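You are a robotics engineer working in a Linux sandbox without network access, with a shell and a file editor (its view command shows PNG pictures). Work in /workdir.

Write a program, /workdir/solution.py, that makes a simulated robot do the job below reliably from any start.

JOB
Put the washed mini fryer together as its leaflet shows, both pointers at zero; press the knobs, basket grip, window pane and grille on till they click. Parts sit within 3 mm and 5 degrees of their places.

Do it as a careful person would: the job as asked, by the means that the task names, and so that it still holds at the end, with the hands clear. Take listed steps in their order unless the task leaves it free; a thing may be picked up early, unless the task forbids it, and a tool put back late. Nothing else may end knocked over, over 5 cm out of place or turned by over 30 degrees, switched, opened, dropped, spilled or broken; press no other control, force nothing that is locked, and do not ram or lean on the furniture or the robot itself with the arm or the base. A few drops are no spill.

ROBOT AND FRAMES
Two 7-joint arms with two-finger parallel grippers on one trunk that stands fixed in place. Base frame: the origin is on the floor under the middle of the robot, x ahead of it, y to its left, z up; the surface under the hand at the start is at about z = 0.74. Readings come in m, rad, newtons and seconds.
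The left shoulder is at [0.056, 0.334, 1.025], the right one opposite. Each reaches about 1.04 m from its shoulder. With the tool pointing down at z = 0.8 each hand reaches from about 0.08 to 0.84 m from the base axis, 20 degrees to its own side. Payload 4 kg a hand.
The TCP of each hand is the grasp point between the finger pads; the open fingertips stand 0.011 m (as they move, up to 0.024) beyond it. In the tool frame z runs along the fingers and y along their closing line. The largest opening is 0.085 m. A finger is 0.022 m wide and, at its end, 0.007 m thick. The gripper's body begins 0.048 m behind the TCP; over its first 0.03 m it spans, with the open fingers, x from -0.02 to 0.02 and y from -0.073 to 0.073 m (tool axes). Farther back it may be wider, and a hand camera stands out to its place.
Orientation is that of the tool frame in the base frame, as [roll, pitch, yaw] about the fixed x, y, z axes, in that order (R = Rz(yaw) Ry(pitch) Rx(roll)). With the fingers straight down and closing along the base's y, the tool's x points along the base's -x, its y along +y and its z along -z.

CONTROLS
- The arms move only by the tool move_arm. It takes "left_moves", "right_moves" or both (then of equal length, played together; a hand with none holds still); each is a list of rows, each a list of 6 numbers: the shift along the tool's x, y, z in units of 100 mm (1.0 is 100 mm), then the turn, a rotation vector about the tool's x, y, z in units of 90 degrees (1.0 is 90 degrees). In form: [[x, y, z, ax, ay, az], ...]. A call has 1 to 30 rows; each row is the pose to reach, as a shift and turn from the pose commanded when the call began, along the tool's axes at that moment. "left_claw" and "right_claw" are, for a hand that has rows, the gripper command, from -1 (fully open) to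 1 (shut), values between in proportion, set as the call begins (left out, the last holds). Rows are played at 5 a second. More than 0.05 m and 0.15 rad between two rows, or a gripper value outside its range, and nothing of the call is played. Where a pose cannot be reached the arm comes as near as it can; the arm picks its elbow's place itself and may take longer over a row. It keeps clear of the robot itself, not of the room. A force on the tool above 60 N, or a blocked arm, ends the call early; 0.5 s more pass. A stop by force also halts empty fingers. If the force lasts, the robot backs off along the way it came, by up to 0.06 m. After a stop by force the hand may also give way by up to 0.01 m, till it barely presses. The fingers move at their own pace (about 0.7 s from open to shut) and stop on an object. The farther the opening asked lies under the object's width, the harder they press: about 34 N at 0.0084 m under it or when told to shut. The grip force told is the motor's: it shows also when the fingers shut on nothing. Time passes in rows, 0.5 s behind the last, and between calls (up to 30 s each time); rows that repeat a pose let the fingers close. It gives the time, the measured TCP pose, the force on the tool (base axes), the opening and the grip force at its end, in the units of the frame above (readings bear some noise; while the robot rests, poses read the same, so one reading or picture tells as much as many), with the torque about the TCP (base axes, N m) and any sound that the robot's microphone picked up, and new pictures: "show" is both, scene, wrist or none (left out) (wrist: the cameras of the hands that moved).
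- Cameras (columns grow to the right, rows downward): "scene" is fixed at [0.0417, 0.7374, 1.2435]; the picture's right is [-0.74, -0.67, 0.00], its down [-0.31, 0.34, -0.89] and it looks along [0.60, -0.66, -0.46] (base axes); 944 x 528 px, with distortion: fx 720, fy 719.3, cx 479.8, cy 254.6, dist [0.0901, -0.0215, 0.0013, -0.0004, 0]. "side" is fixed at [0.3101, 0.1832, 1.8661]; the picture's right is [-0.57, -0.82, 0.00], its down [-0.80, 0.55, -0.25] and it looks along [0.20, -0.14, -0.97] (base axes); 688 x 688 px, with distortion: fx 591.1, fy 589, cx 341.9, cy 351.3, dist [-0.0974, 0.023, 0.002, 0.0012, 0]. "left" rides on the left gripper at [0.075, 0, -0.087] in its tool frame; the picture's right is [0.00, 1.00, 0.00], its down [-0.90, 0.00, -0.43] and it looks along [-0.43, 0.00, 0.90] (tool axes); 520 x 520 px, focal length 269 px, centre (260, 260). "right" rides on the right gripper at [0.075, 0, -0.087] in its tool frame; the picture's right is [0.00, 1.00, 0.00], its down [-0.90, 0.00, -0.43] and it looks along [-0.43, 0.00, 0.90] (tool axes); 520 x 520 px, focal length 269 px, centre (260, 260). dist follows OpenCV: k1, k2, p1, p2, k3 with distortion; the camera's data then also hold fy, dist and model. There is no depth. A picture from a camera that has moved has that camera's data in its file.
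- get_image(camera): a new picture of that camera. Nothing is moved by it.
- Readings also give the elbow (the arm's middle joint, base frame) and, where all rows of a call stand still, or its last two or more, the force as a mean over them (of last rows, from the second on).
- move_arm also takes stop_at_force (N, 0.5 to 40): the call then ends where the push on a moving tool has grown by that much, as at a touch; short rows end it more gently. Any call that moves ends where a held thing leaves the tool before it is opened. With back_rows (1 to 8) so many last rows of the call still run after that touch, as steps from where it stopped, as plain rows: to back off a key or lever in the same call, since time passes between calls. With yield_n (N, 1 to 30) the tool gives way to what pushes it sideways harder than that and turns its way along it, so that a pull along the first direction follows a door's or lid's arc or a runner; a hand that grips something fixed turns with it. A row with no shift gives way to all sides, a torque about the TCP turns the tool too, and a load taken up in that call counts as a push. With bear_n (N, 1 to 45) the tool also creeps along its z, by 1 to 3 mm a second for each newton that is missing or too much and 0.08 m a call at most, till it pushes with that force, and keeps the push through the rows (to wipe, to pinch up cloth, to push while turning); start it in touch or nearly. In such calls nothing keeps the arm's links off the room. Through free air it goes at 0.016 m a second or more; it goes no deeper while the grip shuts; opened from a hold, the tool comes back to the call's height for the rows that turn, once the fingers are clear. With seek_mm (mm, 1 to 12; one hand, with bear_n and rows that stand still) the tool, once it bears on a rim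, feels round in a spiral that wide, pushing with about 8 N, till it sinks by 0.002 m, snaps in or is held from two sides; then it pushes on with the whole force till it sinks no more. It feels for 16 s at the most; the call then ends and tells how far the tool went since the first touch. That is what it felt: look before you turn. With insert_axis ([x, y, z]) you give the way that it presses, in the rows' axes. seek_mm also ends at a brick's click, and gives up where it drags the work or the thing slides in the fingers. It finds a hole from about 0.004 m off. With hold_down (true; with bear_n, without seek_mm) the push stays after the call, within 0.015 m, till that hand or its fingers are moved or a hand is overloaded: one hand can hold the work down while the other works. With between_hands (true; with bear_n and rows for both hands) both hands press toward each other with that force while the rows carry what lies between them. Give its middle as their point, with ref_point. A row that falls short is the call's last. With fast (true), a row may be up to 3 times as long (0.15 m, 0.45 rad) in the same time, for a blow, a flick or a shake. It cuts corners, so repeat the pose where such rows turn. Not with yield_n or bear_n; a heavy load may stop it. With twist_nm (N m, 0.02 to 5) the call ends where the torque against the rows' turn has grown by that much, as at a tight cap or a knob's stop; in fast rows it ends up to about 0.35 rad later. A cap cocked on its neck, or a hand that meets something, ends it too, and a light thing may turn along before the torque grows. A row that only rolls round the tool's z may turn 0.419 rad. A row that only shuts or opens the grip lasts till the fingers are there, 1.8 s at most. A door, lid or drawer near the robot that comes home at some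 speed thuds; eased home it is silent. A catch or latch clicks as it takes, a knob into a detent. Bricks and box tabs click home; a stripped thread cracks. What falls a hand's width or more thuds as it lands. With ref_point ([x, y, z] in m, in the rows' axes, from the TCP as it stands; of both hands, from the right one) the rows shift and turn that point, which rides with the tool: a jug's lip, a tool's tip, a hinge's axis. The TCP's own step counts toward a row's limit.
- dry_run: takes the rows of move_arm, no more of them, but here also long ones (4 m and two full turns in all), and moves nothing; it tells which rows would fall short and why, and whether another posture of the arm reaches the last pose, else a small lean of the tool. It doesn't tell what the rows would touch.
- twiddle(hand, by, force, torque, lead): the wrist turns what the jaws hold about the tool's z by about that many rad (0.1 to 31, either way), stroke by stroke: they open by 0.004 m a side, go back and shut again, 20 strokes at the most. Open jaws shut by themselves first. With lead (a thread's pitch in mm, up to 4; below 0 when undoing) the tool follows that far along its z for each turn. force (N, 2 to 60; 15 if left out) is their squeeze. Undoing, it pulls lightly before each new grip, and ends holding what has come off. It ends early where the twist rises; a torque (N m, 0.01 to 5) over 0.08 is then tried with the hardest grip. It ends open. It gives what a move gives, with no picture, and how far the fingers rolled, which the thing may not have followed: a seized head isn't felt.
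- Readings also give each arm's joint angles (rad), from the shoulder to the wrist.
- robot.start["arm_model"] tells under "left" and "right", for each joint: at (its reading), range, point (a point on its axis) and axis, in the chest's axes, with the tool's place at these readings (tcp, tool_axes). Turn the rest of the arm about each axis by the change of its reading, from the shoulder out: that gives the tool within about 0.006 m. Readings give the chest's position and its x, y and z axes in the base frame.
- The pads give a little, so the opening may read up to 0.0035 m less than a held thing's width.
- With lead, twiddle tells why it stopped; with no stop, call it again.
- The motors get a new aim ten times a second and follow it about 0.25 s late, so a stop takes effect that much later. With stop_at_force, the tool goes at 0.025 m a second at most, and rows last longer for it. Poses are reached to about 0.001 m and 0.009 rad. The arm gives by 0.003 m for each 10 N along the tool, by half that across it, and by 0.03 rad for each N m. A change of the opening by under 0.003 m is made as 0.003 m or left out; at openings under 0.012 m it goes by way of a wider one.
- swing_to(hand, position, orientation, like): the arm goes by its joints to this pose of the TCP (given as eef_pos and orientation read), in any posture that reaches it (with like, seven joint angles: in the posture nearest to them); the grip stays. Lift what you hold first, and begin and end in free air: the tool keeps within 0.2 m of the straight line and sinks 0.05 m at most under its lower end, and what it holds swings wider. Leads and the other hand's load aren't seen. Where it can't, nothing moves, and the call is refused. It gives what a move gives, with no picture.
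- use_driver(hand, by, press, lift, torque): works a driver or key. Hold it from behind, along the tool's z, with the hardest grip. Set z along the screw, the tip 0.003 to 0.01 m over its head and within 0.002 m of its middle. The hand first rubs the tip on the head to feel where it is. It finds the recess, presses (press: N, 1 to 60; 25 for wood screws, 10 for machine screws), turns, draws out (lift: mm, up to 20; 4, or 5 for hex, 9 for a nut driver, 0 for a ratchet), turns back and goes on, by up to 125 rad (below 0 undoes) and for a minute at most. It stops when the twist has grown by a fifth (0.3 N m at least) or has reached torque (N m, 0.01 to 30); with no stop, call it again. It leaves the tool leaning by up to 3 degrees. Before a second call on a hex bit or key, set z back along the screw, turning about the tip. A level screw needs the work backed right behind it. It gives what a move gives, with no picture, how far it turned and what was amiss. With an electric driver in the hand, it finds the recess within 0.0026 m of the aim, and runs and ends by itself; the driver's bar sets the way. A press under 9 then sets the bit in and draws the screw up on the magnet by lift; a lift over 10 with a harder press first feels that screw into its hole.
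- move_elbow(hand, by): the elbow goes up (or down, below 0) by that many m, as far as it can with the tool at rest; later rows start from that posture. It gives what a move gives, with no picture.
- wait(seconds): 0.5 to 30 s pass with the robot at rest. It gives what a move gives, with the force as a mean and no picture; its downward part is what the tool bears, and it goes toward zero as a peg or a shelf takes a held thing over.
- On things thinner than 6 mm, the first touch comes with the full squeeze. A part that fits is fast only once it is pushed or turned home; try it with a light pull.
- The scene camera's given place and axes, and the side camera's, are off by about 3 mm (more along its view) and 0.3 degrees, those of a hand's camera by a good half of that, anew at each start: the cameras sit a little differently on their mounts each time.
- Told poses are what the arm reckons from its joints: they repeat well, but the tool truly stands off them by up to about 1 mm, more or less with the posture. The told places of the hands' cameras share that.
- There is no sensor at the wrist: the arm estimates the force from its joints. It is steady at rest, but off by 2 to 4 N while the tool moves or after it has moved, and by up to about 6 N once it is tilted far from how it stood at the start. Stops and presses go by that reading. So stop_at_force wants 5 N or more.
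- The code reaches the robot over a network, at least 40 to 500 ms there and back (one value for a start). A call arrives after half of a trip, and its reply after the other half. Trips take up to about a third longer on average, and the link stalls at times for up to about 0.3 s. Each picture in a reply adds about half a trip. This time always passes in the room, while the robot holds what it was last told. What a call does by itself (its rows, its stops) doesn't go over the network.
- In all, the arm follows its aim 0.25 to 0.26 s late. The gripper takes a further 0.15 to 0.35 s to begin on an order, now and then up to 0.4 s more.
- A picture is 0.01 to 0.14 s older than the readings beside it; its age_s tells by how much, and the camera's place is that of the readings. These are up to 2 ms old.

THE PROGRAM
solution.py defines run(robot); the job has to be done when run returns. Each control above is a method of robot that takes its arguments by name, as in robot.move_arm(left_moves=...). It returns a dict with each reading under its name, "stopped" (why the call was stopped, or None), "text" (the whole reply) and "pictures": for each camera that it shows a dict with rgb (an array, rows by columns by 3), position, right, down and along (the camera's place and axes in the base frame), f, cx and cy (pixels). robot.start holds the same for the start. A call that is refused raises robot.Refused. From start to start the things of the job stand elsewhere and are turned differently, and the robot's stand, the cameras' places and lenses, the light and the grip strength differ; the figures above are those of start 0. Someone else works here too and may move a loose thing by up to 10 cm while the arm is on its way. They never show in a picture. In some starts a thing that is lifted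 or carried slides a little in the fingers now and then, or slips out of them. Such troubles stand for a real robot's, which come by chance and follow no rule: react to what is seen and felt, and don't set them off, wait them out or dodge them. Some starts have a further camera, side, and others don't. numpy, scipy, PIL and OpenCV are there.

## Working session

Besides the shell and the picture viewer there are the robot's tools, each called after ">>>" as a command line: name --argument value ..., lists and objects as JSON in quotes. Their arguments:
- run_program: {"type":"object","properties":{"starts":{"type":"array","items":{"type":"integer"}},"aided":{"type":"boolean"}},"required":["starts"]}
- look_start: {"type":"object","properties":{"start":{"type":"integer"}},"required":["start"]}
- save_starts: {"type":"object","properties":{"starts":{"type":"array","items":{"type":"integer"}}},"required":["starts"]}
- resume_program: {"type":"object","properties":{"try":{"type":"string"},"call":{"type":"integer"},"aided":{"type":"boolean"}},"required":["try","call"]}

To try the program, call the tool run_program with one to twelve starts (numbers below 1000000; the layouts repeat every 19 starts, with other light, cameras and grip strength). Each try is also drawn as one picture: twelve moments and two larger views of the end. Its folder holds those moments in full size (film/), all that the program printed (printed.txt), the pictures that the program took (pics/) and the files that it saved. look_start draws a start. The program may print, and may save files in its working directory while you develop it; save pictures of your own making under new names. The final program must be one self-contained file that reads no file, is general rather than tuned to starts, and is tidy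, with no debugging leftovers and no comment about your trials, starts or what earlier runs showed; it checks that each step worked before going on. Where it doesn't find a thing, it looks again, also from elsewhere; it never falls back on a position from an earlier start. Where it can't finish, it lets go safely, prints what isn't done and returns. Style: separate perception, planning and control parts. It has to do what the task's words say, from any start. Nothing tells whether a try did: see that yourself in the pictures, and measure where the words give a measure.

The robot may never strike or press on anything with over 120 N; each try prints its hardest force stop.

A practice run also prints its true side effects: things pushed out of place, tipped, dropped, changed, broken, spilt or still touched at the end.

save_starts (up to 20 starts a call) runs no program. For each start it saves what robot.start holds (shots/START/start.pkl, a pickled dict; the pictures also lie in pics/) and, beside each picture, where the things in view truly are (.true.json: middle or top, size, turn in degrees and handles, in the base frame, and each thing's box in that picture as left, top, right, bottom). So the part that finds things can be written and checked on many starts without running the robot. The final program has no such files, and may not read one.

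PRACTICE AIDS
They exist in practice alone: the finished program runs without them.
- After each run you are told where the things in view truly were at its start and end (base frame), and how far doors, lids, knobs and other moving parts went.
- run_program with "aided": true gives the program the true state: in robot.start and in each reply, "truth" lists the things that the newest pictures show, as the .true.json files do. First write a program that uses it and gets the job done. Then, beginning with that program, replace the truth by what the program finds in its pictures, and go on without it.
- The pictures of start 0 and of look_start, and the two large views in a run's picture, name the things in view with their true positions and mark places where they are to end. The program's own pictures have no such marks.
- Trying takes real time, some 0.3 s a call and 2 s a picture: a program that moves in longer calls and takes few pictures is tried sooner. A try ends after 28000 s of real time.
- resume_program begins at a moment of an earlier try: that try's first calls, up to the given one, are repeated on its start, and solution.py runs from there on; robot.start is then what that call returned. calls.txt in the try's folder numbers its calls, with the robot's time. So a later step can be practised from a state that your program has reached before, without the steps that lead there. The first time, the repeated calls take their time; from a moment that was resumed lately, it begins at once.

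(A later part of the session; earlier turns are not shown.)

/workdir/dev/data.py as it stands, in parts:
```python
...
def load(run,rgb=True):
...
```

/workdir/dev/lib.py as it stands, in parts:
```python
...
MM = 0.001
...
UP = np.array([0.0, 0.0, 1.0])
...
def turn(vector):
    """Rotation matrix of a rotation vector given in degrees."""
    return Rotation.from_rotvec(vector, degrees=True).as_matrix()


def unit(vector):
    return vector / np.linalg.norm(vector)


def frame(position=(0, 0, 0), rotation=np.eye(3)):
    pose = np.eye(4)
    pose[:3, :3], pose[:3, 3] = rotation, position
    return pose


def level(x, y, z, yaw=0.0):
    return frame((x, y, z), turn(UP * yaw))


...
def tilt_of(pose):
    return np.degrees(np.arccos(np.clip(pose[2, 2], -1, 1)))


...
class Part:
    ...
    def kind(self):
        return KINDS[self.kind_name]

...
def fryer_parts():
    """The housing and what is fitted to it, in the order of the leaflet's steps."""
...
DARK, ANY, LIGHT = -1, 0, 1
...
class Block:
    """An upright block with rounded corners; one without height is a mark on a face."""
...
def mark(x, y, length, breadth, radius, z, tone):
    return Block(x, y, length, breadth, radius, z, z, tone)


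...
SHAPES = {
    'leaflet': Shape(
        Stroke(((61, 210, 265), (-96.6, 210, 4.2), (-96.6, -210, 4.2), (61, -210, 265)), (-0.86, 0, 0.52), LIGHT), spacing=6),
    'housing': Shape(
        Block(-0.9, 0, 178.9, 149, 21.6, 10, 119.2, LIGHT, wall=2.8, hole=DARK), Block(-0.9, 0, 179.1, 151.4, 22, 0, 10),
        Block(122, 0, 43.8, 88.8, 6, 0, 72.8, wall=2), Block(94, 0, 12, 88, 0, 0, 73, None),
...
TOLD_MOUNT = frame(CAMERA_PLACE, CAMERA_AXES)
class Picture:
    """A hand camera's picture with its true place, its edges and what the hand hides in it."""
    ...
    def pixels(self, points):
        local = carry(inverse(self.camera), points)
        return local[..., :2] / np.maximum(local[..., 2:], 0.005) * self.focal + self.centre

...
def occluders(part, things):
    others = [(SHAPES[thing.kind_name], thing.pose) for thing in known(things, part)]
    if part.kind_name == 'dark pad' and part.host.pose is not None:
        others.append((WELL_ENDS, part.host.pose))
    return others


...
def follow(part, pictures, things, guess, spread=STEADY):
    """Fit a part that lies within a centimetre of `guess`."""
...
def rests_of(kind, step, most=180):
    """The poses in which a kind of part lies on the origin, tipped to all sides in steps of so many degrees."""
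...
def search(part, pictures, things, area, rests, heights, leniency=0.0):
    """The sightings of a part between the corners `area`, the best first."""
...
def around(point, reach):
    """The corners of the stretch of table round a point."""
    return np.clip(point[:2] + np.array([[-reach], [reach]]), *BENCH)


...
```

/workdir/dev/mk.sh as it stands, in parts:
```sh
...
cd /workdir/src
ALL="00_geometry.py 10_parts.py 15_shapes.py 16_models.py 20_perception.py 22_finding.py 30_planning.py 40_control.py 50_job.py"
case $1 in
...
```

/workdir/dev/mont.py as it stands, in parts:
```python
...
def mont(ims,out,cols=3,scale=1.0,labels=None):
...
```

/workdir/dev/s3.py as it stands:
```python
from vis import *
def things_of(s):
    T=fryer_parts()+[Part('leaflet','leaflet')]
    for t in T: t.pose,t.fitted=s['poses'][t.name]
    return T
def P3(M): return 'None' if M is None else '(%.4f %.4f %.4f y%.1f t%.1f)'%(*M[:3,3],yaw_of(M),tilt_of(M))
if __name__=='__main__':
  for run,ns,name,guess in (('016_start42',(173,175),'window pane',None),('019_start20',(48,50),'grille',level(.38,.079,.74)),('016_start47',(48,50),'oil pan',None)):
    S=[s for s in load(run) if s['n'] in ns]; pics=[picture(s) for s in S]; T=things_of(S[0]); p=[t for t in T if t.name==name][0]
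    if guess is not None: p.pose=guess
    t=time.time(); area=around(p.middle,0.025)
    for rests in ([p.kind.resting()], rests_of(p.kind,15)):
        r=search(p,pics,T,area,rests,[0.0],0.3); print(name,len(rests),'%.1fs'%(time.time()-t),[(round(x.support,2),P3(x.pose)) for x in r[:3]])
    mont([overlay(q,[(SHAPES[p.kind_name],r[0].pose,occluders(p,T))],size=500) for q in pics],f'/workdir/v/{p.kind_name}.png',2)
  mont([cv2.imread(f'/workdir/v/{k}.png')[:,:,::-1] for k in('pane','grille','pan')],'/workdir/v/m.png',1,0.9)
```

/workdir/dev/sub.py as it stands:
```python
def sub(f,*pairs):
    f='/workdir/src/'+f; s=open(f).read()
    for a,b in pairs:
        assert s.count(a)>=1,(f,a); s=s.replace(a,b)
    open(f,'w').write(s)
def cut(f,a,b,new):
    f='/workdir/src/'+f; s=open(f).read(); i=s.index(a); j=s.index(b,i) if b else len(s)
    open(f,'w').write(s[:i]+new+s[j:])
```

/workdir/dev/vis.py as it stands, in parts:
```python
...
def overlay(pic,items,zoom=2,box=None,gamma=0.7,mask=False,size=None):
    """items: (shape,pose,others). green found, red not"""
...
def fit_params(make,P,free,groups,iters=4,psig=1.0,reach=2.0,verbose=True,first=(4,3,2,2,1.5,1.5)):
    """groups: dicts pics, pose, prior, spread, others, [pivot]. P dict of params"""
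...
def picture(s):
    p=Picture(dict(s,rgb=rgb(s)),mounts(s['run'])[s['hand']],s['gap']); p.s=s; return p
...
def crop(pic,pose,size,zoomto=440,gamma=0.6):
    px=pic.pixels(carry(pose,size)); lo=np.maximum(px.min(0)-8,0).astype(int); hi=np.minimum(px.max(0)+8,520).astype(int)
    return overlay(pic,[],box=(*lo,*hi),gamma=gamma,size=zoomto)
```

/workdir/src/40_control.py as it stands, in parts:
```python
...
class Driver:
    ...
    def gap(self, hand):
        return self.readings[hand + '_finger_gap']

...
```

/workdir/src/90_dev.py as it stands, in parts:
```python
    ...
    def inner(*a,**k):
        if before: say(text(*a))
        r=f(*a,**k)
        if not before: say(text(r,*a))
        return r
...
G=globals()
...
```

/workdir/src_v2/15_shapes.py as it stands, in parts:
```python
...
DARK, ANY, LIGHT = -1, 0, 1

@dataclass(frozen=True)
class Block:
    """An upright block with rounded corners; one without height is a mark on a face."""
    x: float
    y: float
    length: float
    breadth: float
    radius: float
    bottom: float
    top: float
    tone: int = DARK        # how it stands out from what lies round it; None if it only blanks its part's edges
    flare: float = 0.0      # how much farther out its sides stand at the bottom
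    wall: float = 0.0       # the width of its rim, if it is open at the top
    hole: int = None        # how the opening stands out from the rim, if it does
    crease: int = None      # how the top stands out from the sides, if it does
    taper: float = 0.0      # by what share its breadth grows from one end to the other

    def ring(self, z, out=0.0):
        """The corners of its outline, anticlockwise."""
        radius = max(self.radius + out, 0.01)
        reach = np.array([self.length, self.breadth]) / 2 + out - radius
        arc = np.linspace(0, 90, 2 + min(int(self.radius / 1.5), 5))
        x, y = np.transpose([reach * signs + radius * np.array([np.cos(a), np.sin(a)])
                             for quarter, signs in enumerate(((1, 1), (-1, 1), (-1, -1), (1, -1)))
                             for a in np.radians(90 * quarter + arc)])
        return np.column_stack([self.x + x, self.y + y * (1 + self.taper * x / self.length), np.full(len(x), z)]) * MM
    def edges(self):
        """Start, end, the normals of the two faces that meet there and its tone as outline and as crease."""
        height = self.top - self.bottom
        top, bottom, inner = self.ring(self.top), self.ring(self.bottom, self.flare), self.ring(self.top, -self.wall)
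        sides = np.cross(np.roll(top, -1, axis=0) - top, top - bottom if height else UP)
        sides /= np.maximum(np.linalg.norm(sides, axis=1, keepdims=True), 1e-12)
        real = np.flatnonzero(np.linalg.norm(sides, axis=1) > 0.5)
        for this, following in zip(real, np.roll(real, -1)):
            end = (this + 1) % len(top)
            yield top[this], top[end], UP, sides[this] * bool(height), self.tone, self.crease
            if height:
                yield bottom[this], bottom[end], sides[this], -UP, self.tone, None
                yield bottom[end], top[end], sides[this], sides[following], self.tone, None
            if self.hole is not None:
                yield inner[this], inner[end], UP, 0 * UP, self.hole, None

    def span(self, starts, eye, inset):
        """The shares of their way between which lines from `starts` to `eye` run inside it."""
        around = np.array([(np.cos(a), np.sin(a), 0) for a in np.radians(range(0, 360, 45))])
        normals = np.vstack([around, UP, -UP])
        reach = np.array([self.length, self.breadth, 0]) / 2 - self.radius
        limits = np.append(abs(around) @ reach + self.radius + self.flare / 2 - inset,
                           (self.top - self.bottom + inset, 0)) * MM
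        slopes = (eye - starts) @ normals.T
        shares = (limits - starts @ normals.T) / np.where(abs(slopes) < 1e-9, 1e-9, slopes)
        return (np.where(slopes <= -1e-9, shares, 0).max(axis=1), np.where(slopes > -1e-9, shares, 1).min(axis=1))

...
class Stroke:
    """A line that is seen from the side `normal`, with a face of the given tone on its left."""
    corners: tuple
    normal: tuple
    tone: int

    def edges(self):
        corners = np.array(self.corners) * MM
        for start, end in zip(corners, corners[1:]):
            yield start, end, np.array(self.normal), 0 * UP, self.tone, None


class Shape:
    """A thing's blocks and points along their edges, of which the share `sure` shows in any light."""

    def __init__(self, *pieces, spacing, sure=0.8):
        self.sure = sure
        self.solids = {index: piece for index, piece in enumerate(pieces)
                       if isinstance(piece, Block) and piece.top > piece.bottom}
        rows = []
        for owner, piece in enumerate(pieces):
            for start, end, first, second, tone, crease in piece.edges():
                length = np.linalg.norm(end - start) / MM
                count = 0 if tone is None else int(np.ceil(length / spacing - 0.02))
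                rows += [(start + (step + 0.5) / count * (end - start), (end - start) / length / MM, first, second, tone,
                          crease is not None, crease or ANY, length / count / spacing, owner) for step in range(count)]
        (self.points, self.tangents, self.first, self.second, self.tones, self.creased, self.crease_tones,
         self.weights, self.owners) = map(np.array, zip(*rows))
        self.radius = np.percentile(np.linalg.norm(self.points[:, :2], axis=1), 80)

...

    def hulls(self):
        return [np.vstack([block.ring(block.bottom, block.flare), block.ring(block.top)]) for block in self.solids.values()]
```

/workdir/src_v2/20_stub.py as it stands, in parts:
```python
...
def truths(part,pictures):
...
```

View /workdir/v/m.png

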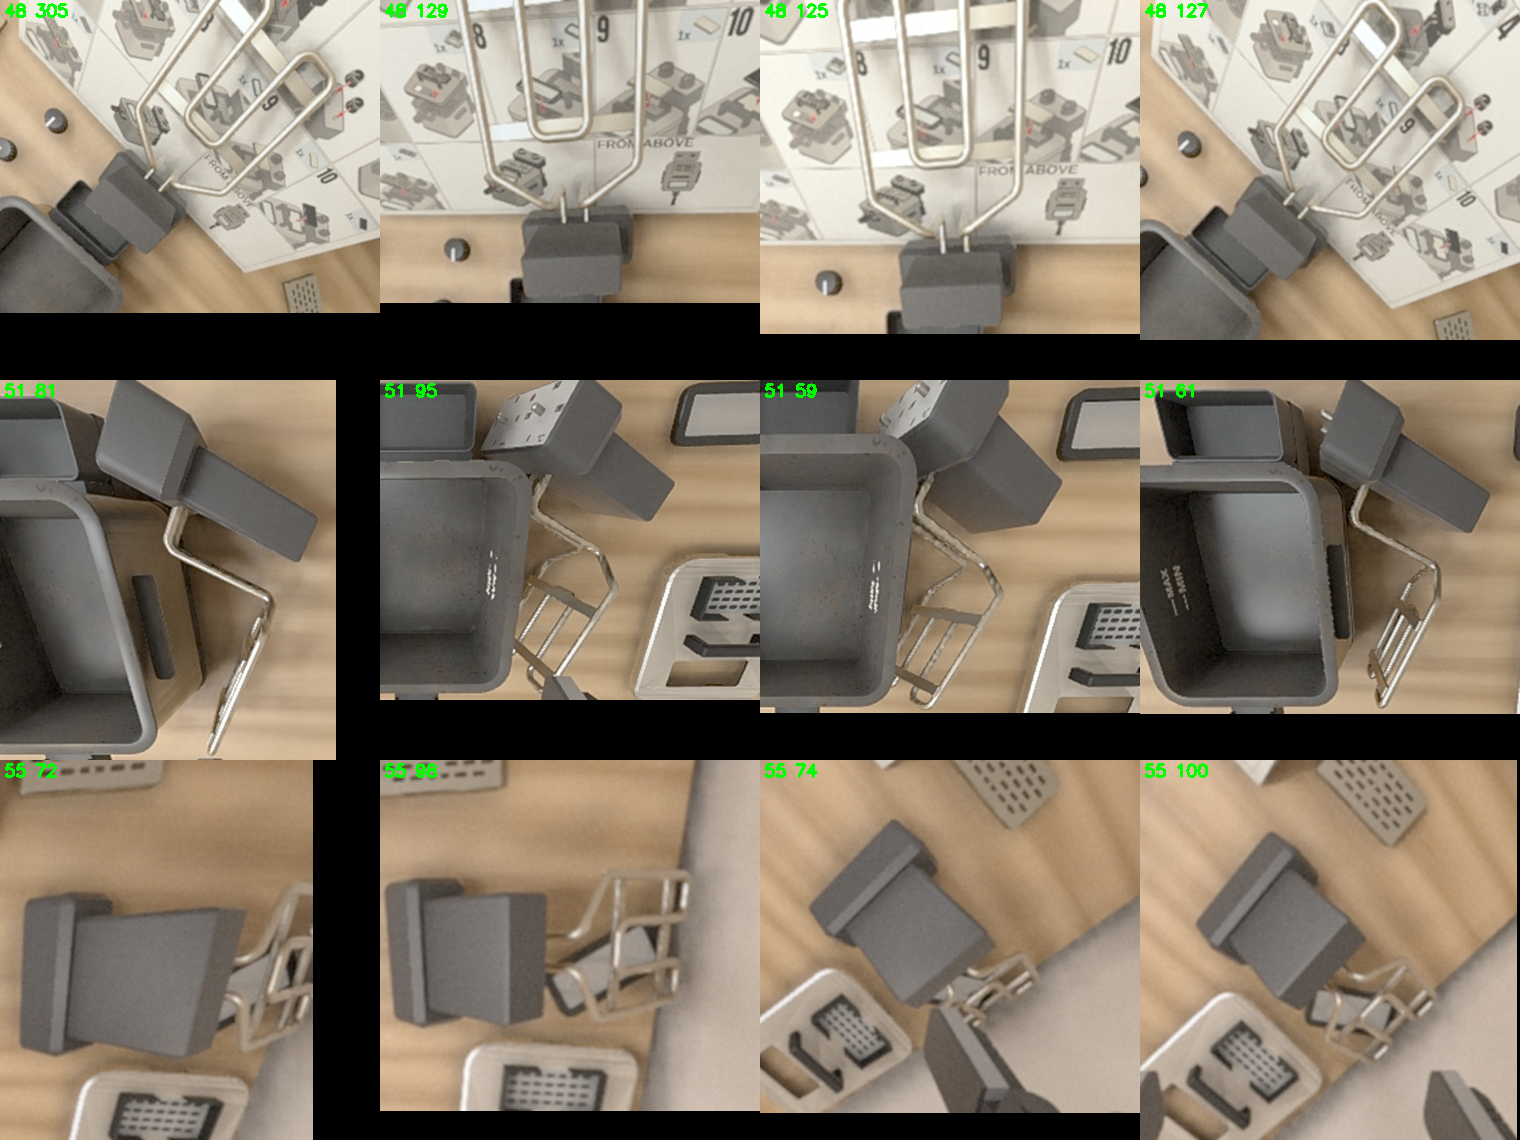

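```bash
cd /workdir/dev; cat > u3.py <<'E'
from s3 import *
import json,re
d='/workdir/runs/020_start50'
if not os.path.exists(d+'/shots.pkl'):
    S=[]; log=open(d+'/log.txt').read().split('\n'); gap={'l':.085,'r':.085}; G={}
    for l in log:
        for h,g in re.findall(r' ([lr]) \[[^\]]*\] n\d+ F\[[^\]]*\] g([\d.]+)/',l): gap[h]=float(g)/1e3
        m=re.match(r'(\d+) PIC ([lr]) (\S*)',l)
        if m: G[int(m[1])]=(m[2],gap[m[2]],m[3])
    F=[f for f in sorted(glob.glob(d+'/pics/*.png')) if not os.path.basename(f).startswith('000')]
    for (n,(h,g,why)),f in zip(sorted(G.items()),F):
        j=json.load(open(f[:-3]+'json')); S.append(dict(j,n=n,hand='left' if h=='l' else 'right',gap=g,why=why,truth=[],part=None,poses={}))
    S=S[:len(F)]; print(len(S),len(F),len(G)); pickle.dump(S,open(d+'/shots.pkl','wb'))
S=load('020_start50'); c=[]; seen=set()
for s in S:
    if s['n']>96:
        pic=Picture(dict(s,rgb=np.zeros((520,520,3))),TOLD_MOUNT,None); t=np.array([.6,.25,.753]); px=pic.pixels(t); dd=np.linalg.norm(pic.eye-t); key=tuple(np.round(pic.eye/0.05))
        if 20<px[0]<500 and 20<px[1]<400 and key not in seen: seen.add(key); c.append((dd,s))
c.sort(key=lambda x:x[0]); print([(s['n'],round(float(d),2)) for d,s in c])
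C=np.array([(x,y,z) for x in(-.02,.02) for y in(-.02,.02) for z in(-.01,.01)])
ims=[crop(picture(s),level(.6,.25,.753),C,240) for d,s in c[:10]]
for run in sorted(glob.glob('/workdir/runs/0*')):
    if os.path.exists(run+'/shots.pkl'):
        try: Q=pickle.load(open(run+'/shots.pkl','rb'))
        except Exception: continue
        k={(t['name'],tuple(t['centre']),t['tilt']) for s in Q if isinstance(s,dict) for t in s.get('truth') or [] if t['tilt']>25 and t['name'] in('pointer knob','basket grip','small mesh basket','mini fryer cover','enamel oil pan')}
        if k: print(run[-11:],sorted(k)[:6])
        del Q
mont(ims,'/workdir/v/m.png',5)
E
python u3.py
```

```text
64 64 64
[(136, 0.19), (159, 0.26), (161, 0.27), (151, 0.3), (149, 0.3), (110, 0.37), (112, 0.39), (114, 0.39), (116, 0.41), (100, 0.46), (119, 0.48), (102, 0.49), (97, 0.49)]
/005_start0 [('enamel oil pan', (0.595, 0.083, 0.812), 81), ('enamel oil pan', (0.596, 0.081, 0.812), 81)]
012_start23 [('enamel oil pan', (0.592, -0.066, 0.876), 41), ('enamel oil pan', (0.592, -0.055, 0.871), 37), ('enamel oil pan', (0.593, -0.067, 0.876), 41)]
012_start27 [('pointer knob', (0.733, 0.22, 0.753), 92)]
012_start30 [('enamel oil pan', (0.567, 0.153, 0.812), 81)]
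020_start49 [('basket grip', (0.548, 0.129, 0.752), 90)]
020_start52 [('pointer knob', (0.642, -0.07, 0.79), 137)]
```

View /workdir/v/m.png

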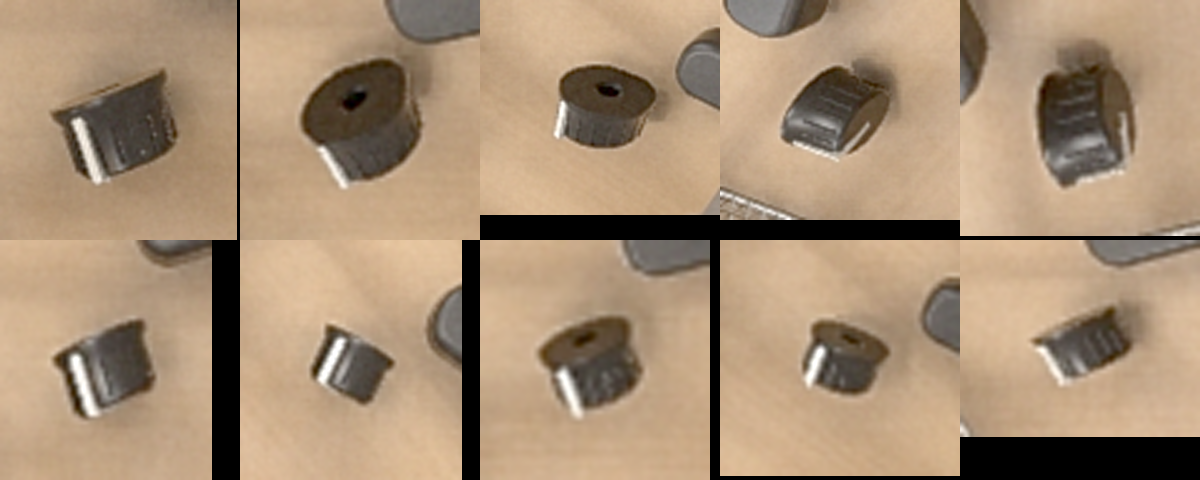

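```bash
cd /workdir; rm -rf src_v3; cp -r src src_v3; grep -n "hulls()" src/*.py; cd dev; python - <<'E'
from sub import *
sub('15_shapes.py',("    taper: float = 0.0      # by what share its breadth grows from one end to the other\n","    taper: float = 0.0      # by what share its breadth grows from one end to the other\n    bevel: float = 0.0      # how far its upper and lower edges are broken\n"))
cut('15_shapes.py','        height = self.top - self.bottom\n        top, bottom, inner','    def span(','''        top, inner = self.ring(self.top, -self.bevel), self.ring(self.top, -self.wall)
        rings = [self.ring(self.bottom, self.flare - self.bevel)] if self.top > self.bottom else []
        rings += [self.ring(self.bottom + self.bevel, self.flare), self.ring(self.top - self.bevel), top] if self.bevel else [top]
        runs = np.roll(top, -1, axis=0) - top
        real = np.flatnonzero(np.linalg.norm(runs, axis=1) > 1e-7)
        for this, following in zip(real, np.roll(real, -1)):
            end = (this + 1) % len(top)
            below = -UP if len(rings) > 1 else 0 * UP
            for lower, upper in zip(rings, rings[1:]):
                side, beside = (unit(np.cross(runs[index], upper[index] - lower[index])) for index in (this, following))
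                yield lower[this], lower[end], side, below, self.tone, None
                yield lower[end], upper[end], side, beside, self.tone, None
                below = side
            yield top[this], top[end], UP, below, self.tone, self.crease
            if self.hole is not None:
                yield inner[this], inner[end], UP, 0 * UP, self.hole, None

''')
sub('15_shapes.py',('''class Shape:''','''@dataclass(frozen=True)
class Tube:
    """A bent tube of bare metal."""
    corners: tuple
    thickness: float

    def edges(self):
        corners = np.array(self.corners) * MM
        for start, end in zip(corners, corners[1:]):
            along = unit(end - start)
            faces = [turn(along * angle) @ unit(np.cross(along, (1, 2, 3))) for angle in range(0, 361, 60)]
            for first, second in zip(faces, faces[1:]):
                out = unit(first + second) * self.thickness / 2 * MM
                yield start + out, end + out, first, second, ANY, None


class Shape:'''))
cut('15_shapes.py','\n    def hulls(self):',None,'')
E
cat > u4.py <<'E'
from s3 import *
import importlib.util
old={}; exec(''.join(open(f'/workdir/src_v3/{f}.py').read() for f in('00_geometry','10_parts','15_shapes','16_models')),old)
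for k,s in SHAPES.items():
    o=old['SHAPES'][k]; key=lambda q:np.sort(np.round(q.points@(1,2.1,3.3)+q.first@(.1,.21,.33)+q.second@(.5,.7,.11),4))
    print(k,len(s.points),len(o.points),abs(key(s)-key(o)).max() if len(s.points)==len(o.points) else '')
# upright heater close-ups
ims=[]
for run in ('020_start53','020_start54','016_start43'):
    S=load(run)
    for s in [s for s in S if s['part']=='heating unit' and s['why'].startswith(('look_at<inspect','take'))][:2]:
        pic=picture(s); T=things_of(s); p=T[2]; ims.append(crop(pic,p.pose,p.kind.corners,500))
mont(ims,'/workdir/v/m.png',3)
E
python u4.py
```

```text
leaflet 172 172 0.0
housing 2786 2786 0.0
cover 1106 1106 0.0
pan 1526 1526 0.0
heater 1000 1000 0.0
basket 548 548 0.0
pane 664 664 0.0
grille 826 826 0.0
grip 806 806 0.0
dark pad 264 264 0.0
pale pad 264 264 0.0
knob 510 510 0.0
```

View /workdir/v/m.png

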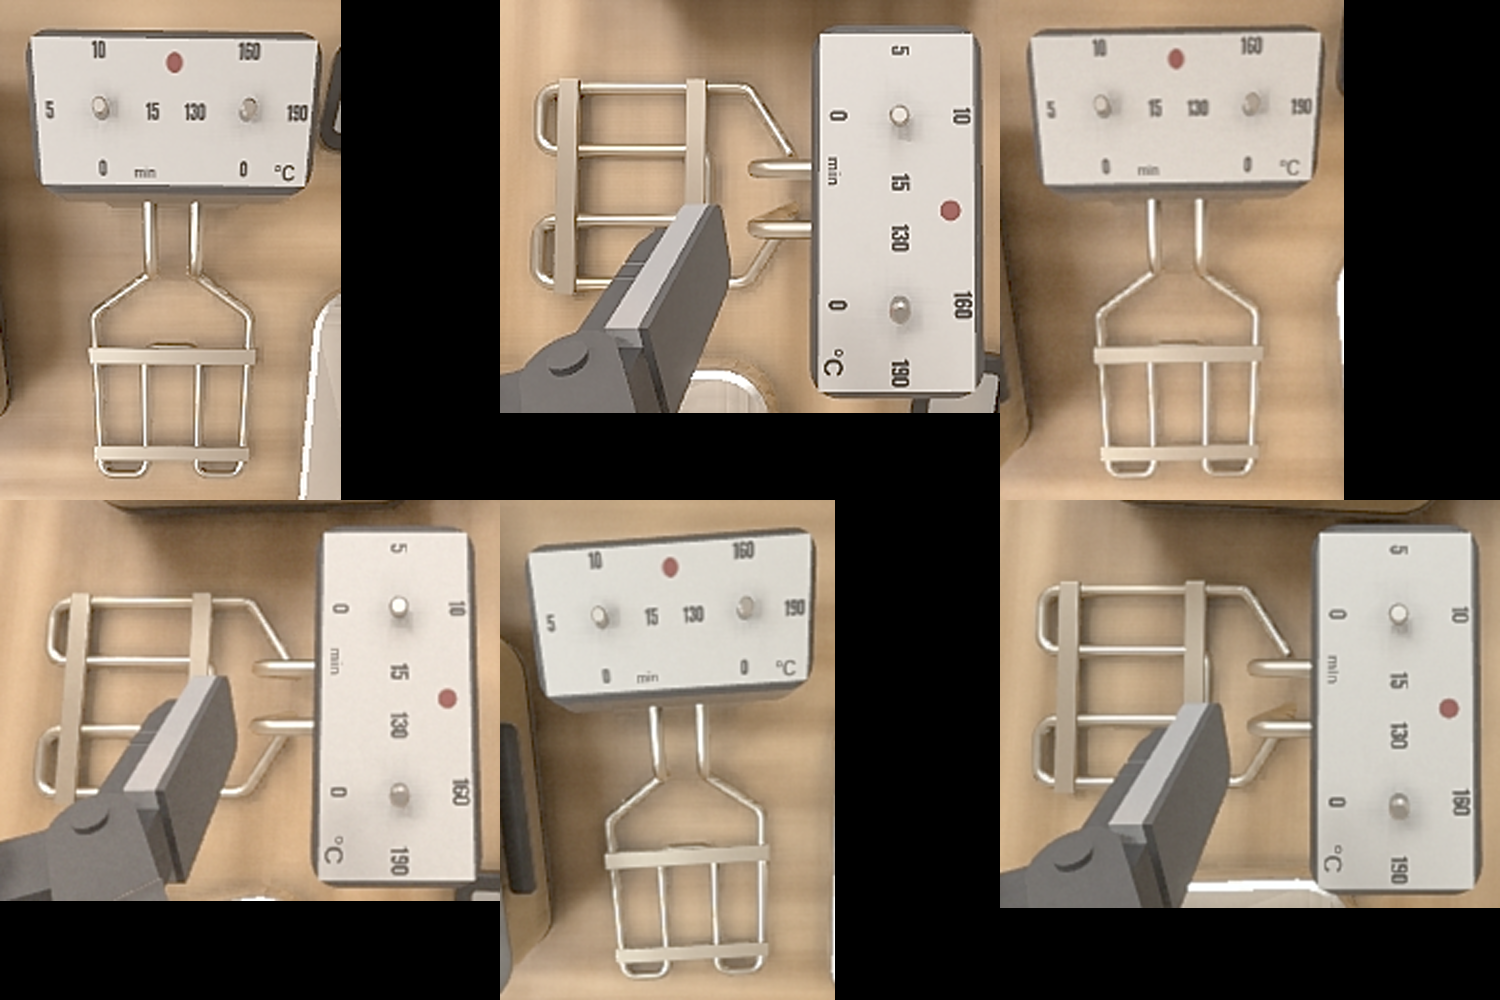

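```bash
cd /workdir/dev; cat > u5.py <<'E'
from s3 import *
def make(P):
    return Shape(
        Block(81.1,0,P['hl'],P['hb'],P['hr'],P['h0'],P['h1'],bevel=P['bv']), mark(81.1,0,46.5,106.7,0,127.1,LIGHT), mark(97.2,0,6.4,6.4,3.2,127.1,DARK),
        Block(P['sx'],0,P['sl'],P['sb'],P['sr'],P['s0'],P['s1']),
        *(mark(x,0,10.2,108.4,0,8,LIGHT) for x in (-88.5,-23.2)),
        *(Tube([(x,side*y,z) for x,y,z in ((54,P['ty'],P['tz']),(P['tx'],P['ty'],P['tz']),(P['tx'],P['ty'],P['ez']),(P['kx'],P['oy'],P['ez']),(P['ex'],P['oy'],P['ez']),(P['ex'],P['iy'],P['ez']),(P['ix'],P['iy'],P['ez']))],P['d']) for side in(-1,1)),
        spacing=3,sure=0.73)
P=dict(hl=52,hb=112,hr=7,h0=86,h1=127,bv=3,sx=81,sl=34,sb=80,sr=3,s0=0,s1=88,ty=10,tz=88,tx=29,ez=3,kx=4,oy=50.2,ex=-104,iy=18.1,ix=-14,d=6)
if __name__=='__main__':
  SHAPES['heater']=make(P); G=[]; ims=[]
  for run,ns in (('020_start48',(305,129,125)),('020_start51',(81,95,59,61)),('020_start55',(72,98,74,80))):
    S=[s for s in load(run) if s['n'] in ns]; pics=[picture(s) for s in S]; T=things_of(S[0]); p=T[2]; p.pose=None
    t=[t for t in S[0]['truth'] if t['name']=='heating unit'][0]; t0=time.time()
    rests=[r for r in rests_of(p.kind,15) if abs(tilt_of(r)-t['tilt'])<12]
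    r=search(p,pics,[x for x in T if x.name not in('leaflet','housing','oil pan','window pane')],np.array(t['centre'][:2])+[[-.06],[.06]],rests,[-0.024,-0.016,-0.008,0.0],0.4)
    print(run,'%.0fs'%(time.time()-t0),[(round(x.support,2),P3(x.pose)) for x in r[:3]])
    G.append((run,ns,r[0].pose)); ims+=[overlay(q,[(SHAPES['heater'],r[0].pose,occluders(p,T))],size=380) for q in pics]+[np.zeros((9,9,3),np.uint8)]*(4-len(ns))
  pickle.dump(G,open('heat.pkl','wb')); mont(ims,'/workdir/v/m.png',4)
E
python u5.py
```

```text
020_start48 12s [(np.float64(0.51), '(0.8112 -0.0653 0.8911 y-177.6 t152.2)'), (np.float64(0.42), '(0.7971 -0.0658 0.8911 y-177.3 t149.5)'), (np.float64(0.42), '(0.8127 -0.0645 0.9031 y-177.7 t153.1)')]
020_start51 20s [(np.float64(0.57), '(0.5816 -0.2046 0.7919 y-27.3 t79.1)'), (np.float64(0.43), '(0.5821 -0.2084 0.7855 y-28.3 t86.3)'), (np.float64(0.4), '(0.5834 -0.2074 0.7787 y-29.4 t87.9)')]
020_start55 14s [(np.float64(0.54), '(0.7409 -0.4521 0.8128 y93.0 t146.0)')]
```

View /workdir/v/m.png

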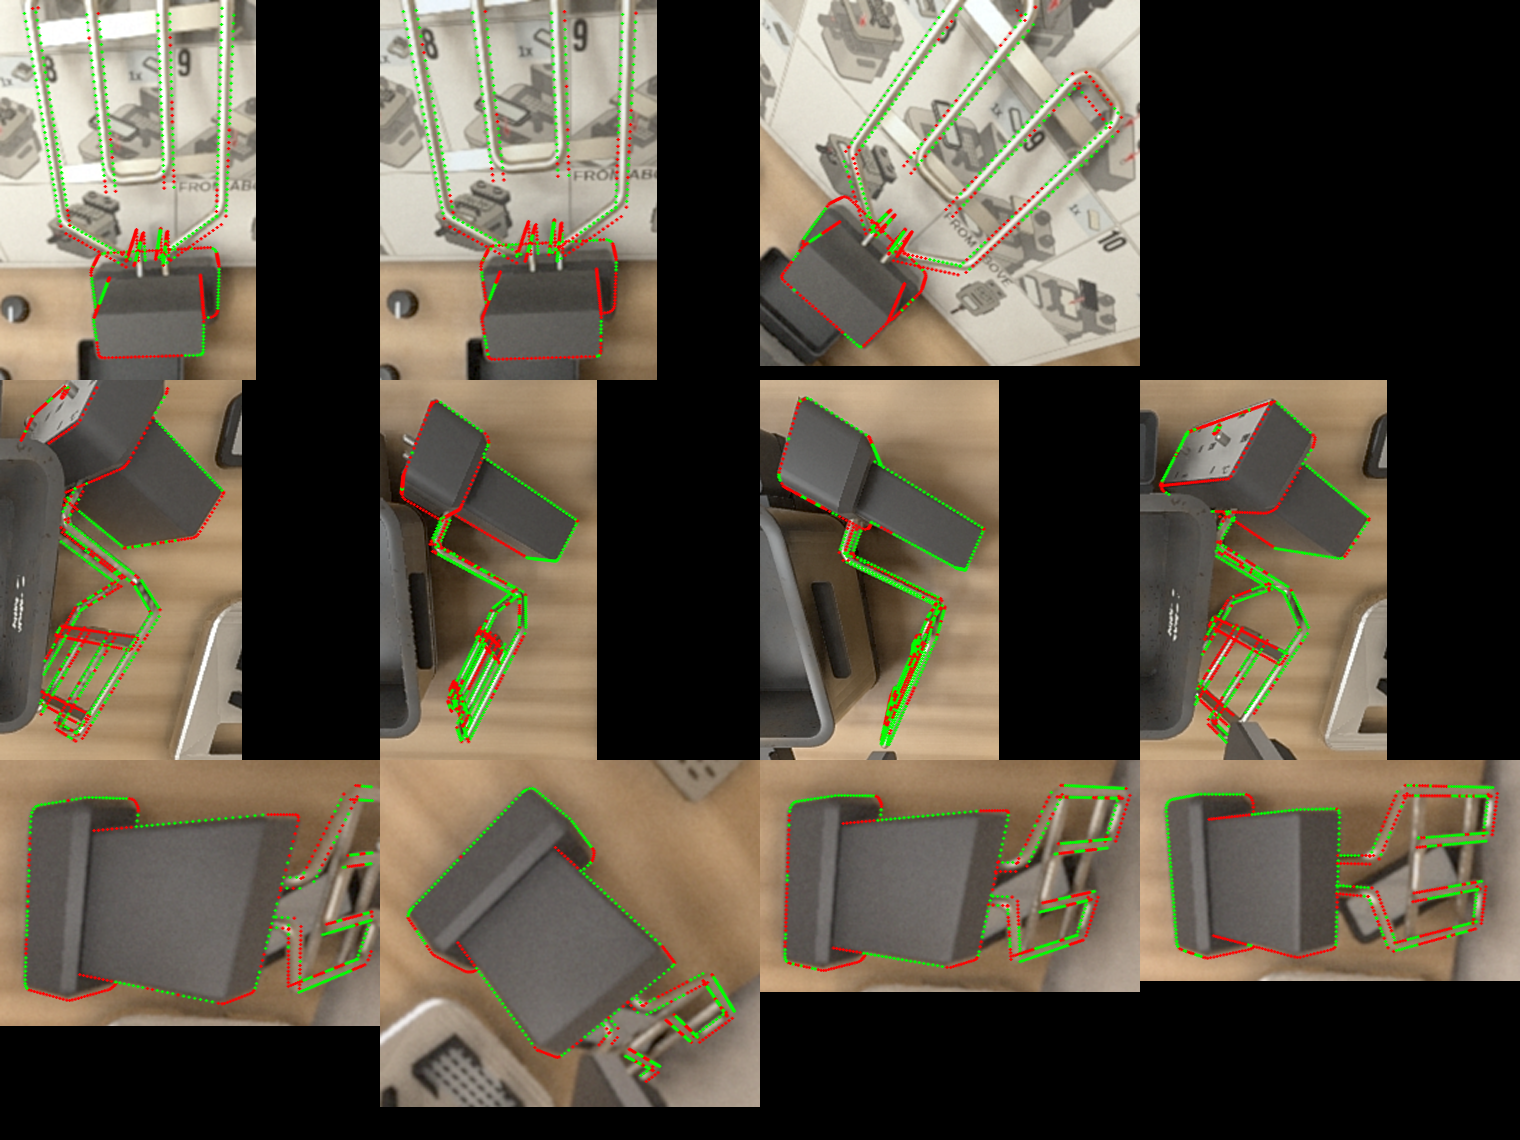

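```bash
cd /workdir/dev; cat > u6.py <<'E'
from u5 import *
G=[]
for run,ns,pose in pickle.load(open('heat.pkl','rb')):
    S=[s for s in load(run) if s['n'] in ns]; T=things_of(S[0]); T[2].pose=None
    for s in S: G.append(dict(pics=[picture(s)],pose=pose,prior=pose,spread=(3,3,3,2,2,2),others=occluders(T[2],T[:2]),tag=run))
n=len(G)
for run in ('020_start53','020_start54','020_start52','020_start49','020_start48','020_start51','020_start55','020_start57'):
    S=load(run)
    Q=[s for s in S if s['part']=='heating unit' and s['why'].startswith(('look_at<inspect','take'))][:2]+[s for s in S if 'survey' in s['why']][3:5]
    for s in Q:
        t=truths(s,'heater')
        if t and t[0][2,3]<0.745: G.append(dict(pics=[picture(s)],pose=t[0],prior=t[0],spread=(1.5,1.5,.3,.1,.1,1),others=[],tag=run))
print(len(G))
P=fit_params(make,P,list(P),G,iters=7,psig=3.0,reach=2.5)
print(np.round([g['support'] for g in G],2)); pickle.dump(P,open('heatP.pkl','wb'))
sh=make(P); mont([overlay(g['pics'][0],[(sh,g['pose'],g['others'])],size=400) for g in [G[i] for i in(0,3,5,6,7,8,n,n+1)]],'/workdir/v/m.png',4)
E
python u6.py
```

```text
41
0 support 0.631 min 0.52 maxstep 2.27
6 support 0.701 min 0.46 maxstep 0.20
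{'hl': 51.95, 'hb': 111.8, 'hr': 9.25, 'h0': 88.81, 'h1': 127.36, 'bv': 2.15, 'sx': 79.23, 'sl': 35.84, 'sb': 79.32, 'sr': 3.82, 's0': 0.56, 's1': 88.47, 'ty': 10.71, 'tz': 88.73, 'tx': 27.23, 'ez': 3.08, 'kx': 1.15, 'oy': 50.15, 'ex': -105.17, 'iy': 18.09, 'ix': -14.0, 'd': 3.6}
drift mean [ 0.49  0.57  0.12 -0.05  0.08 -0.19] sd [0.94 1.05 0.89 0.31 0.61 0.39]
[0.49 0.46 0.54 0.65 0.66 0.68 0.7  0.59 0.6  0.53 0.54 0.78 0.77 0.82
 0.74 0.75 0.76 0.81 0.72 0.74 0.74 0.76 0.8  0.78 0.79 0.75 0.69 0.72
 0.77 0.75 0.69 0.79 0.76 0.8  0.76 0.72 0.75 0.73 0.55 0.68 0.64]
```

View /workdir/v/m.png

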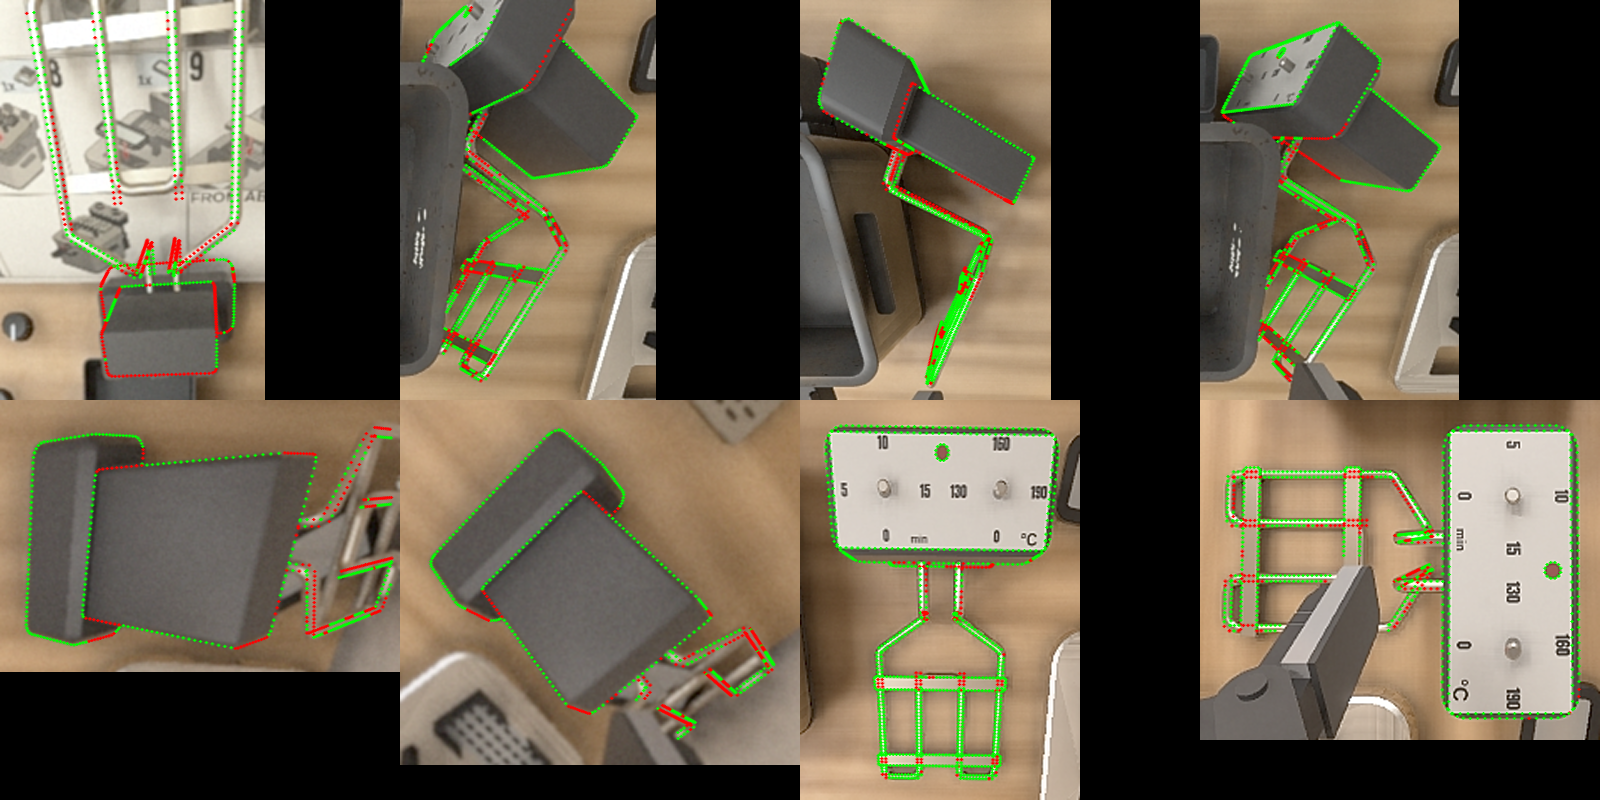

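```bash
cd /workdir/dev; python - <<'E'
from sub import *
sub('15_shapes.py',('''    """A bent tube of bare metal."""
    corners: tuple
    thickness: float
''','''    """A bent tube of bare metal."""
    corners: tuple
    thickness: float
    weight = 0.35           # its edges come and go with the light
'''),("    bevel: float = 0.0      # how far its upper and lower edges are broken\n","    bevel: float = 0.0      # how far its upper and lower edges are broken\n    weight = 1.0\n"),
("    normal: tuple\n    tone: int\n","    normal: tuple\n    tone: int\n    weight = 1.0\n"),
("length / count / spacing, owner) for step in range(count)]","piece.weight * length / count / spacing, owner)\n                         for step in range(count)]"))
E
cat > u7.py <<'E'
from s3 import *
RUNS2=['020_start53','020_start54','020_start52','020_start49','016_start43','016_start41','016_start44','016_start45','016_start46','019_start21']
def uprights(name,kind,k=3):
    G=[]
    for run in RUNS2:
        S=load(run)
        for s in [s for s in S if s['part']==name and s['why'].startswith(('look_at<inspect<locate','take'))][:k]:
            T=things_of(s); p=[t for t in T if t.name==name][0]
            if p.pose is not None and not p.upset:
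                pic=picture(s); r=follow(p,[pic],T,p.pose)
                if r.support>0.7: G.append(dict(pics=[pic],pose=r.pose,prior=r.pose,spread=(.15,.15,.15,.1,.1,.3),others=occluders(p,T),old=r.support))
    return G
def grip(P):
    return Shape(Block(P['hx'],0,P['hl'],P['hb'],P['hr'],P['h0'],P['h1'],bevel=P['hv']), Block(P['bx'],0,P['bl'],P['bb'],P['br'],P['b0'],P['b1'],taper=-0.1*P['tp'],bevel=P['bv']),
        Block(34,0,13,19,3,1,19,None), mark(P['mx'],0,P['ml'],P['mb'],0,P['mz'],LIGHT),spacing=2)
def knob(P):
    return Shape(Block(0,0,P['D'],P['D'],P['D']/2,P['s0'],P['s1']),Block(0,0,P['d'],P['d'],P['d']/2,P['b0'],P['b1'],flare=P['fl']),mark(P['mx'],0,P['ml'],P['mb'],0,P['mz'],LIGHT),
        Stroke([(P['px'],y*P['pw'],P[z]) for y,z in((1,'p0'),(-1,'p0'),(-1,'p1'),(1,'p1'),(1,'p0'))],(-1,0,0),LIGHT),spacing=1.2,sure=.84)
if __name__=='__main__':
  P=dict(hx=39.5,hl=24.9,hb=22.4,hr=6.7,h0=0.2,h1=17.8,hv=.6,bx=-6.5,bl=90,bb=20,br=9,b0=2.5,b1=18,tp=3,bv=1.5,mx=13.5,ml=15.7,mb=9.8,mz=19.7)
  G=uprights('basket grip','grip'); n=len(G); SHAPES['grip']=grip(P)
  S=[s for s in load('020_start49') if s['n'] in(206,208,214,202,204)]; pics=[picture(s) for s in S]; T=things_of(S[0]); p=T[6]
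  r=search(p,pics[2:],T,around(np.array([.548,.129]),.02),rests_of(p.kind,90),[0.],.4); print([(round(x.support,2),P3(x.pose),x.pose[2,:3].round(1)) for x in r[:4]])
  for q in pics+pics[2:]*2: G.append(dict(pics=[q],pose=r[0].pose,prior=r[0].pose,spread=(2,2,.5,1,1,2),pivot=frame(r[0].pose[:3,3]),others=[],old=0))
  P=fit_params(grip,P,list(P),G,iters=7,psig=1.5,reach=2.0); print(np.round([g['support'] for g in G],2),np.mean([g['old'] for g in G[:n]]))
  sh=grip(P); ims=[overlay(g['pics'][0],[(sh,g['pose'],g['others'])],size=330) for g in [G[i] for i in(0,1,n+2,n+3,n+4)]]
  P=dict(D=27.2,s0=0,s1=2,d=23.6,b0=2,b1=16.5,fl=.5,mx=-6.8,ml=13.75,mb=2.7,mz=17.3,px=-13.2,pw=1.35,p0=3,p1=17)
  G=uprights('timer knob','knob'); n=len(G); SHAPES['knob']=knob(P)
  S=[s for s in load('020_start50') if s['n'] in(136,159,161,151,149,110,112)]; pics=[picture(s) for s in S]; T=fryer_parts(); p=T[4]
  r=search(p,pics[2:],T,around(np.array([.6,.25]),.02),[x for x in rests_of(p.kind,15) if 80<tilt_of(x)<100],[0.],.5); print([(round(x.support,2),P3(x.pose),x.pose[2,:3].round(1)) for x in r[:4]])
  for q in pics*3: G.append(dict(pics=[q],pose=r[0].pose,prior=r[0].pose,spread=(1,1,.5,2,2,2),pivot=frame(r[0].pose[:3,3]),others=[],old=0))
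  P=fit_params(knob,P,list(P),G,iters=7,psig=1.5,reach=2.0); print(np.round([g['support'] for g in G[:n+7]],2),np.mean([g['old'] for g in G[:n]]))
  sh=knob(P); ims+=[overlay(g['pics'][0],[(sh,g['pose'],g['others'])],size=330) for g in [G[i] for i in(0,1,2,*range(n,n+7))]]
  mont(ims,'/workdir/v/m.png',5)
E
python u7.py
```

```text
[(np.float64(0.79), '(0.5577 0.1318 0.7529 y100.4 t92.5)', array([-0.1, -1. , -0. ])), (np.float64(0.7), '(0.5384 0.1288 0.7516 y99.0 t87.4)', array([-0.1,  1. ,  0. ])), (np.float64(0.64), '(0.5572 0.1352 0.7559 y100.3 t92.6)', array([ 0., -1., -0.])), (np.float64(0.63), '(0.5581 0.1309 0.7541 y-80.7 t94.1)', array([-0.2,  1. , -0.1]))]
0 support 0.890 min 0.69 maxstep 1.13
6 support 0.939 min 0.83 maxstep 0.00
{'hx': 39.64, 'hl': 24.19, 'hb': 22.3, 'hr': 6.82, 'h0': 0.76, 'h1': 19.02, 'hv': 1.78, 'bx': -6.42, 'bl': 89.95, 'bb': 19.79, 'br': 9.31, 'b0': 2.54, 'b1': 18.3, 'tp': 3.0, 'bv': 2.45, 'mx': 13.64, 'ml': 15.65, 'mb': 9.77, 'mz': 18.82}
drift mean [ 0.18 -0.13 -0.02  0.12 -0.14 -0.21] sd [0.37 0.28 0.1  0.18 0.62 0.34]
[0.96 0.96 0.97 0.95 0.93 0.95 0.95 0.94 0.96 0.94 0.9  0.95 0.95 0.94
 0.96 0.95 0.91 0.97 0.96 0.96 0.97 0.96 0.83 0.97 0.96 0.83 0.97 0.96
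 0.83] 0.9473869596353018
[(np.float64(0.75), '(0.6077 0.2538 0.7524 y-68.3 t91.0)', array([-0.8,  0.6, -0. ])), (np.float64(0.71), '(0.6078 0.2538 0.7523 y-69.1 t90.5)', array([-0.3,  1. , -0. ])), (np.float64(0.7), '(0.6078 0.2538 0.7524 y-69.8 t90.7)', array([ 0.6,  0.8, -0. ])), (np.float64(0.7), '(0.6078 0.2538 0.7524 y-145.3 t91.1)', array([ 1.,  0., -0.]))]
0 support 0.715 min 0.60 maxstep 1.66
6 support 0.819 min 0.64 maxstep 0.25
{'D': 28.0, 's0': 0.43, 's1': 1.93, 'd': 24.12, 'b0': -0.08, 'b1': 15.95, 'fl': -0.08, 'mx': -6.65, 'ml': 13.94, 'mb': 2.83, 'mz': 17.45, 'px': -13.23, 'pw': 1.8, 'p0': 2.52, 'p1': 17.77}
drift mean [-0.28 -0.08  0.01  0.13  0.19 -0.22] sd [0.37 0.21 0.07 0.54 0.87 0.48]
[0.88 0.84 0.82 0.83 0.87 0.79 0.76 0.83 0.86 0.87 0.86 0.75 0.8  0.83
 0.81 0.85 0.79 0.76 0.86 0.85 0.9  0.85 0.92 0.93 0.64 0.8  0.79 0.81
 0.76] 0.9493607598990618
```

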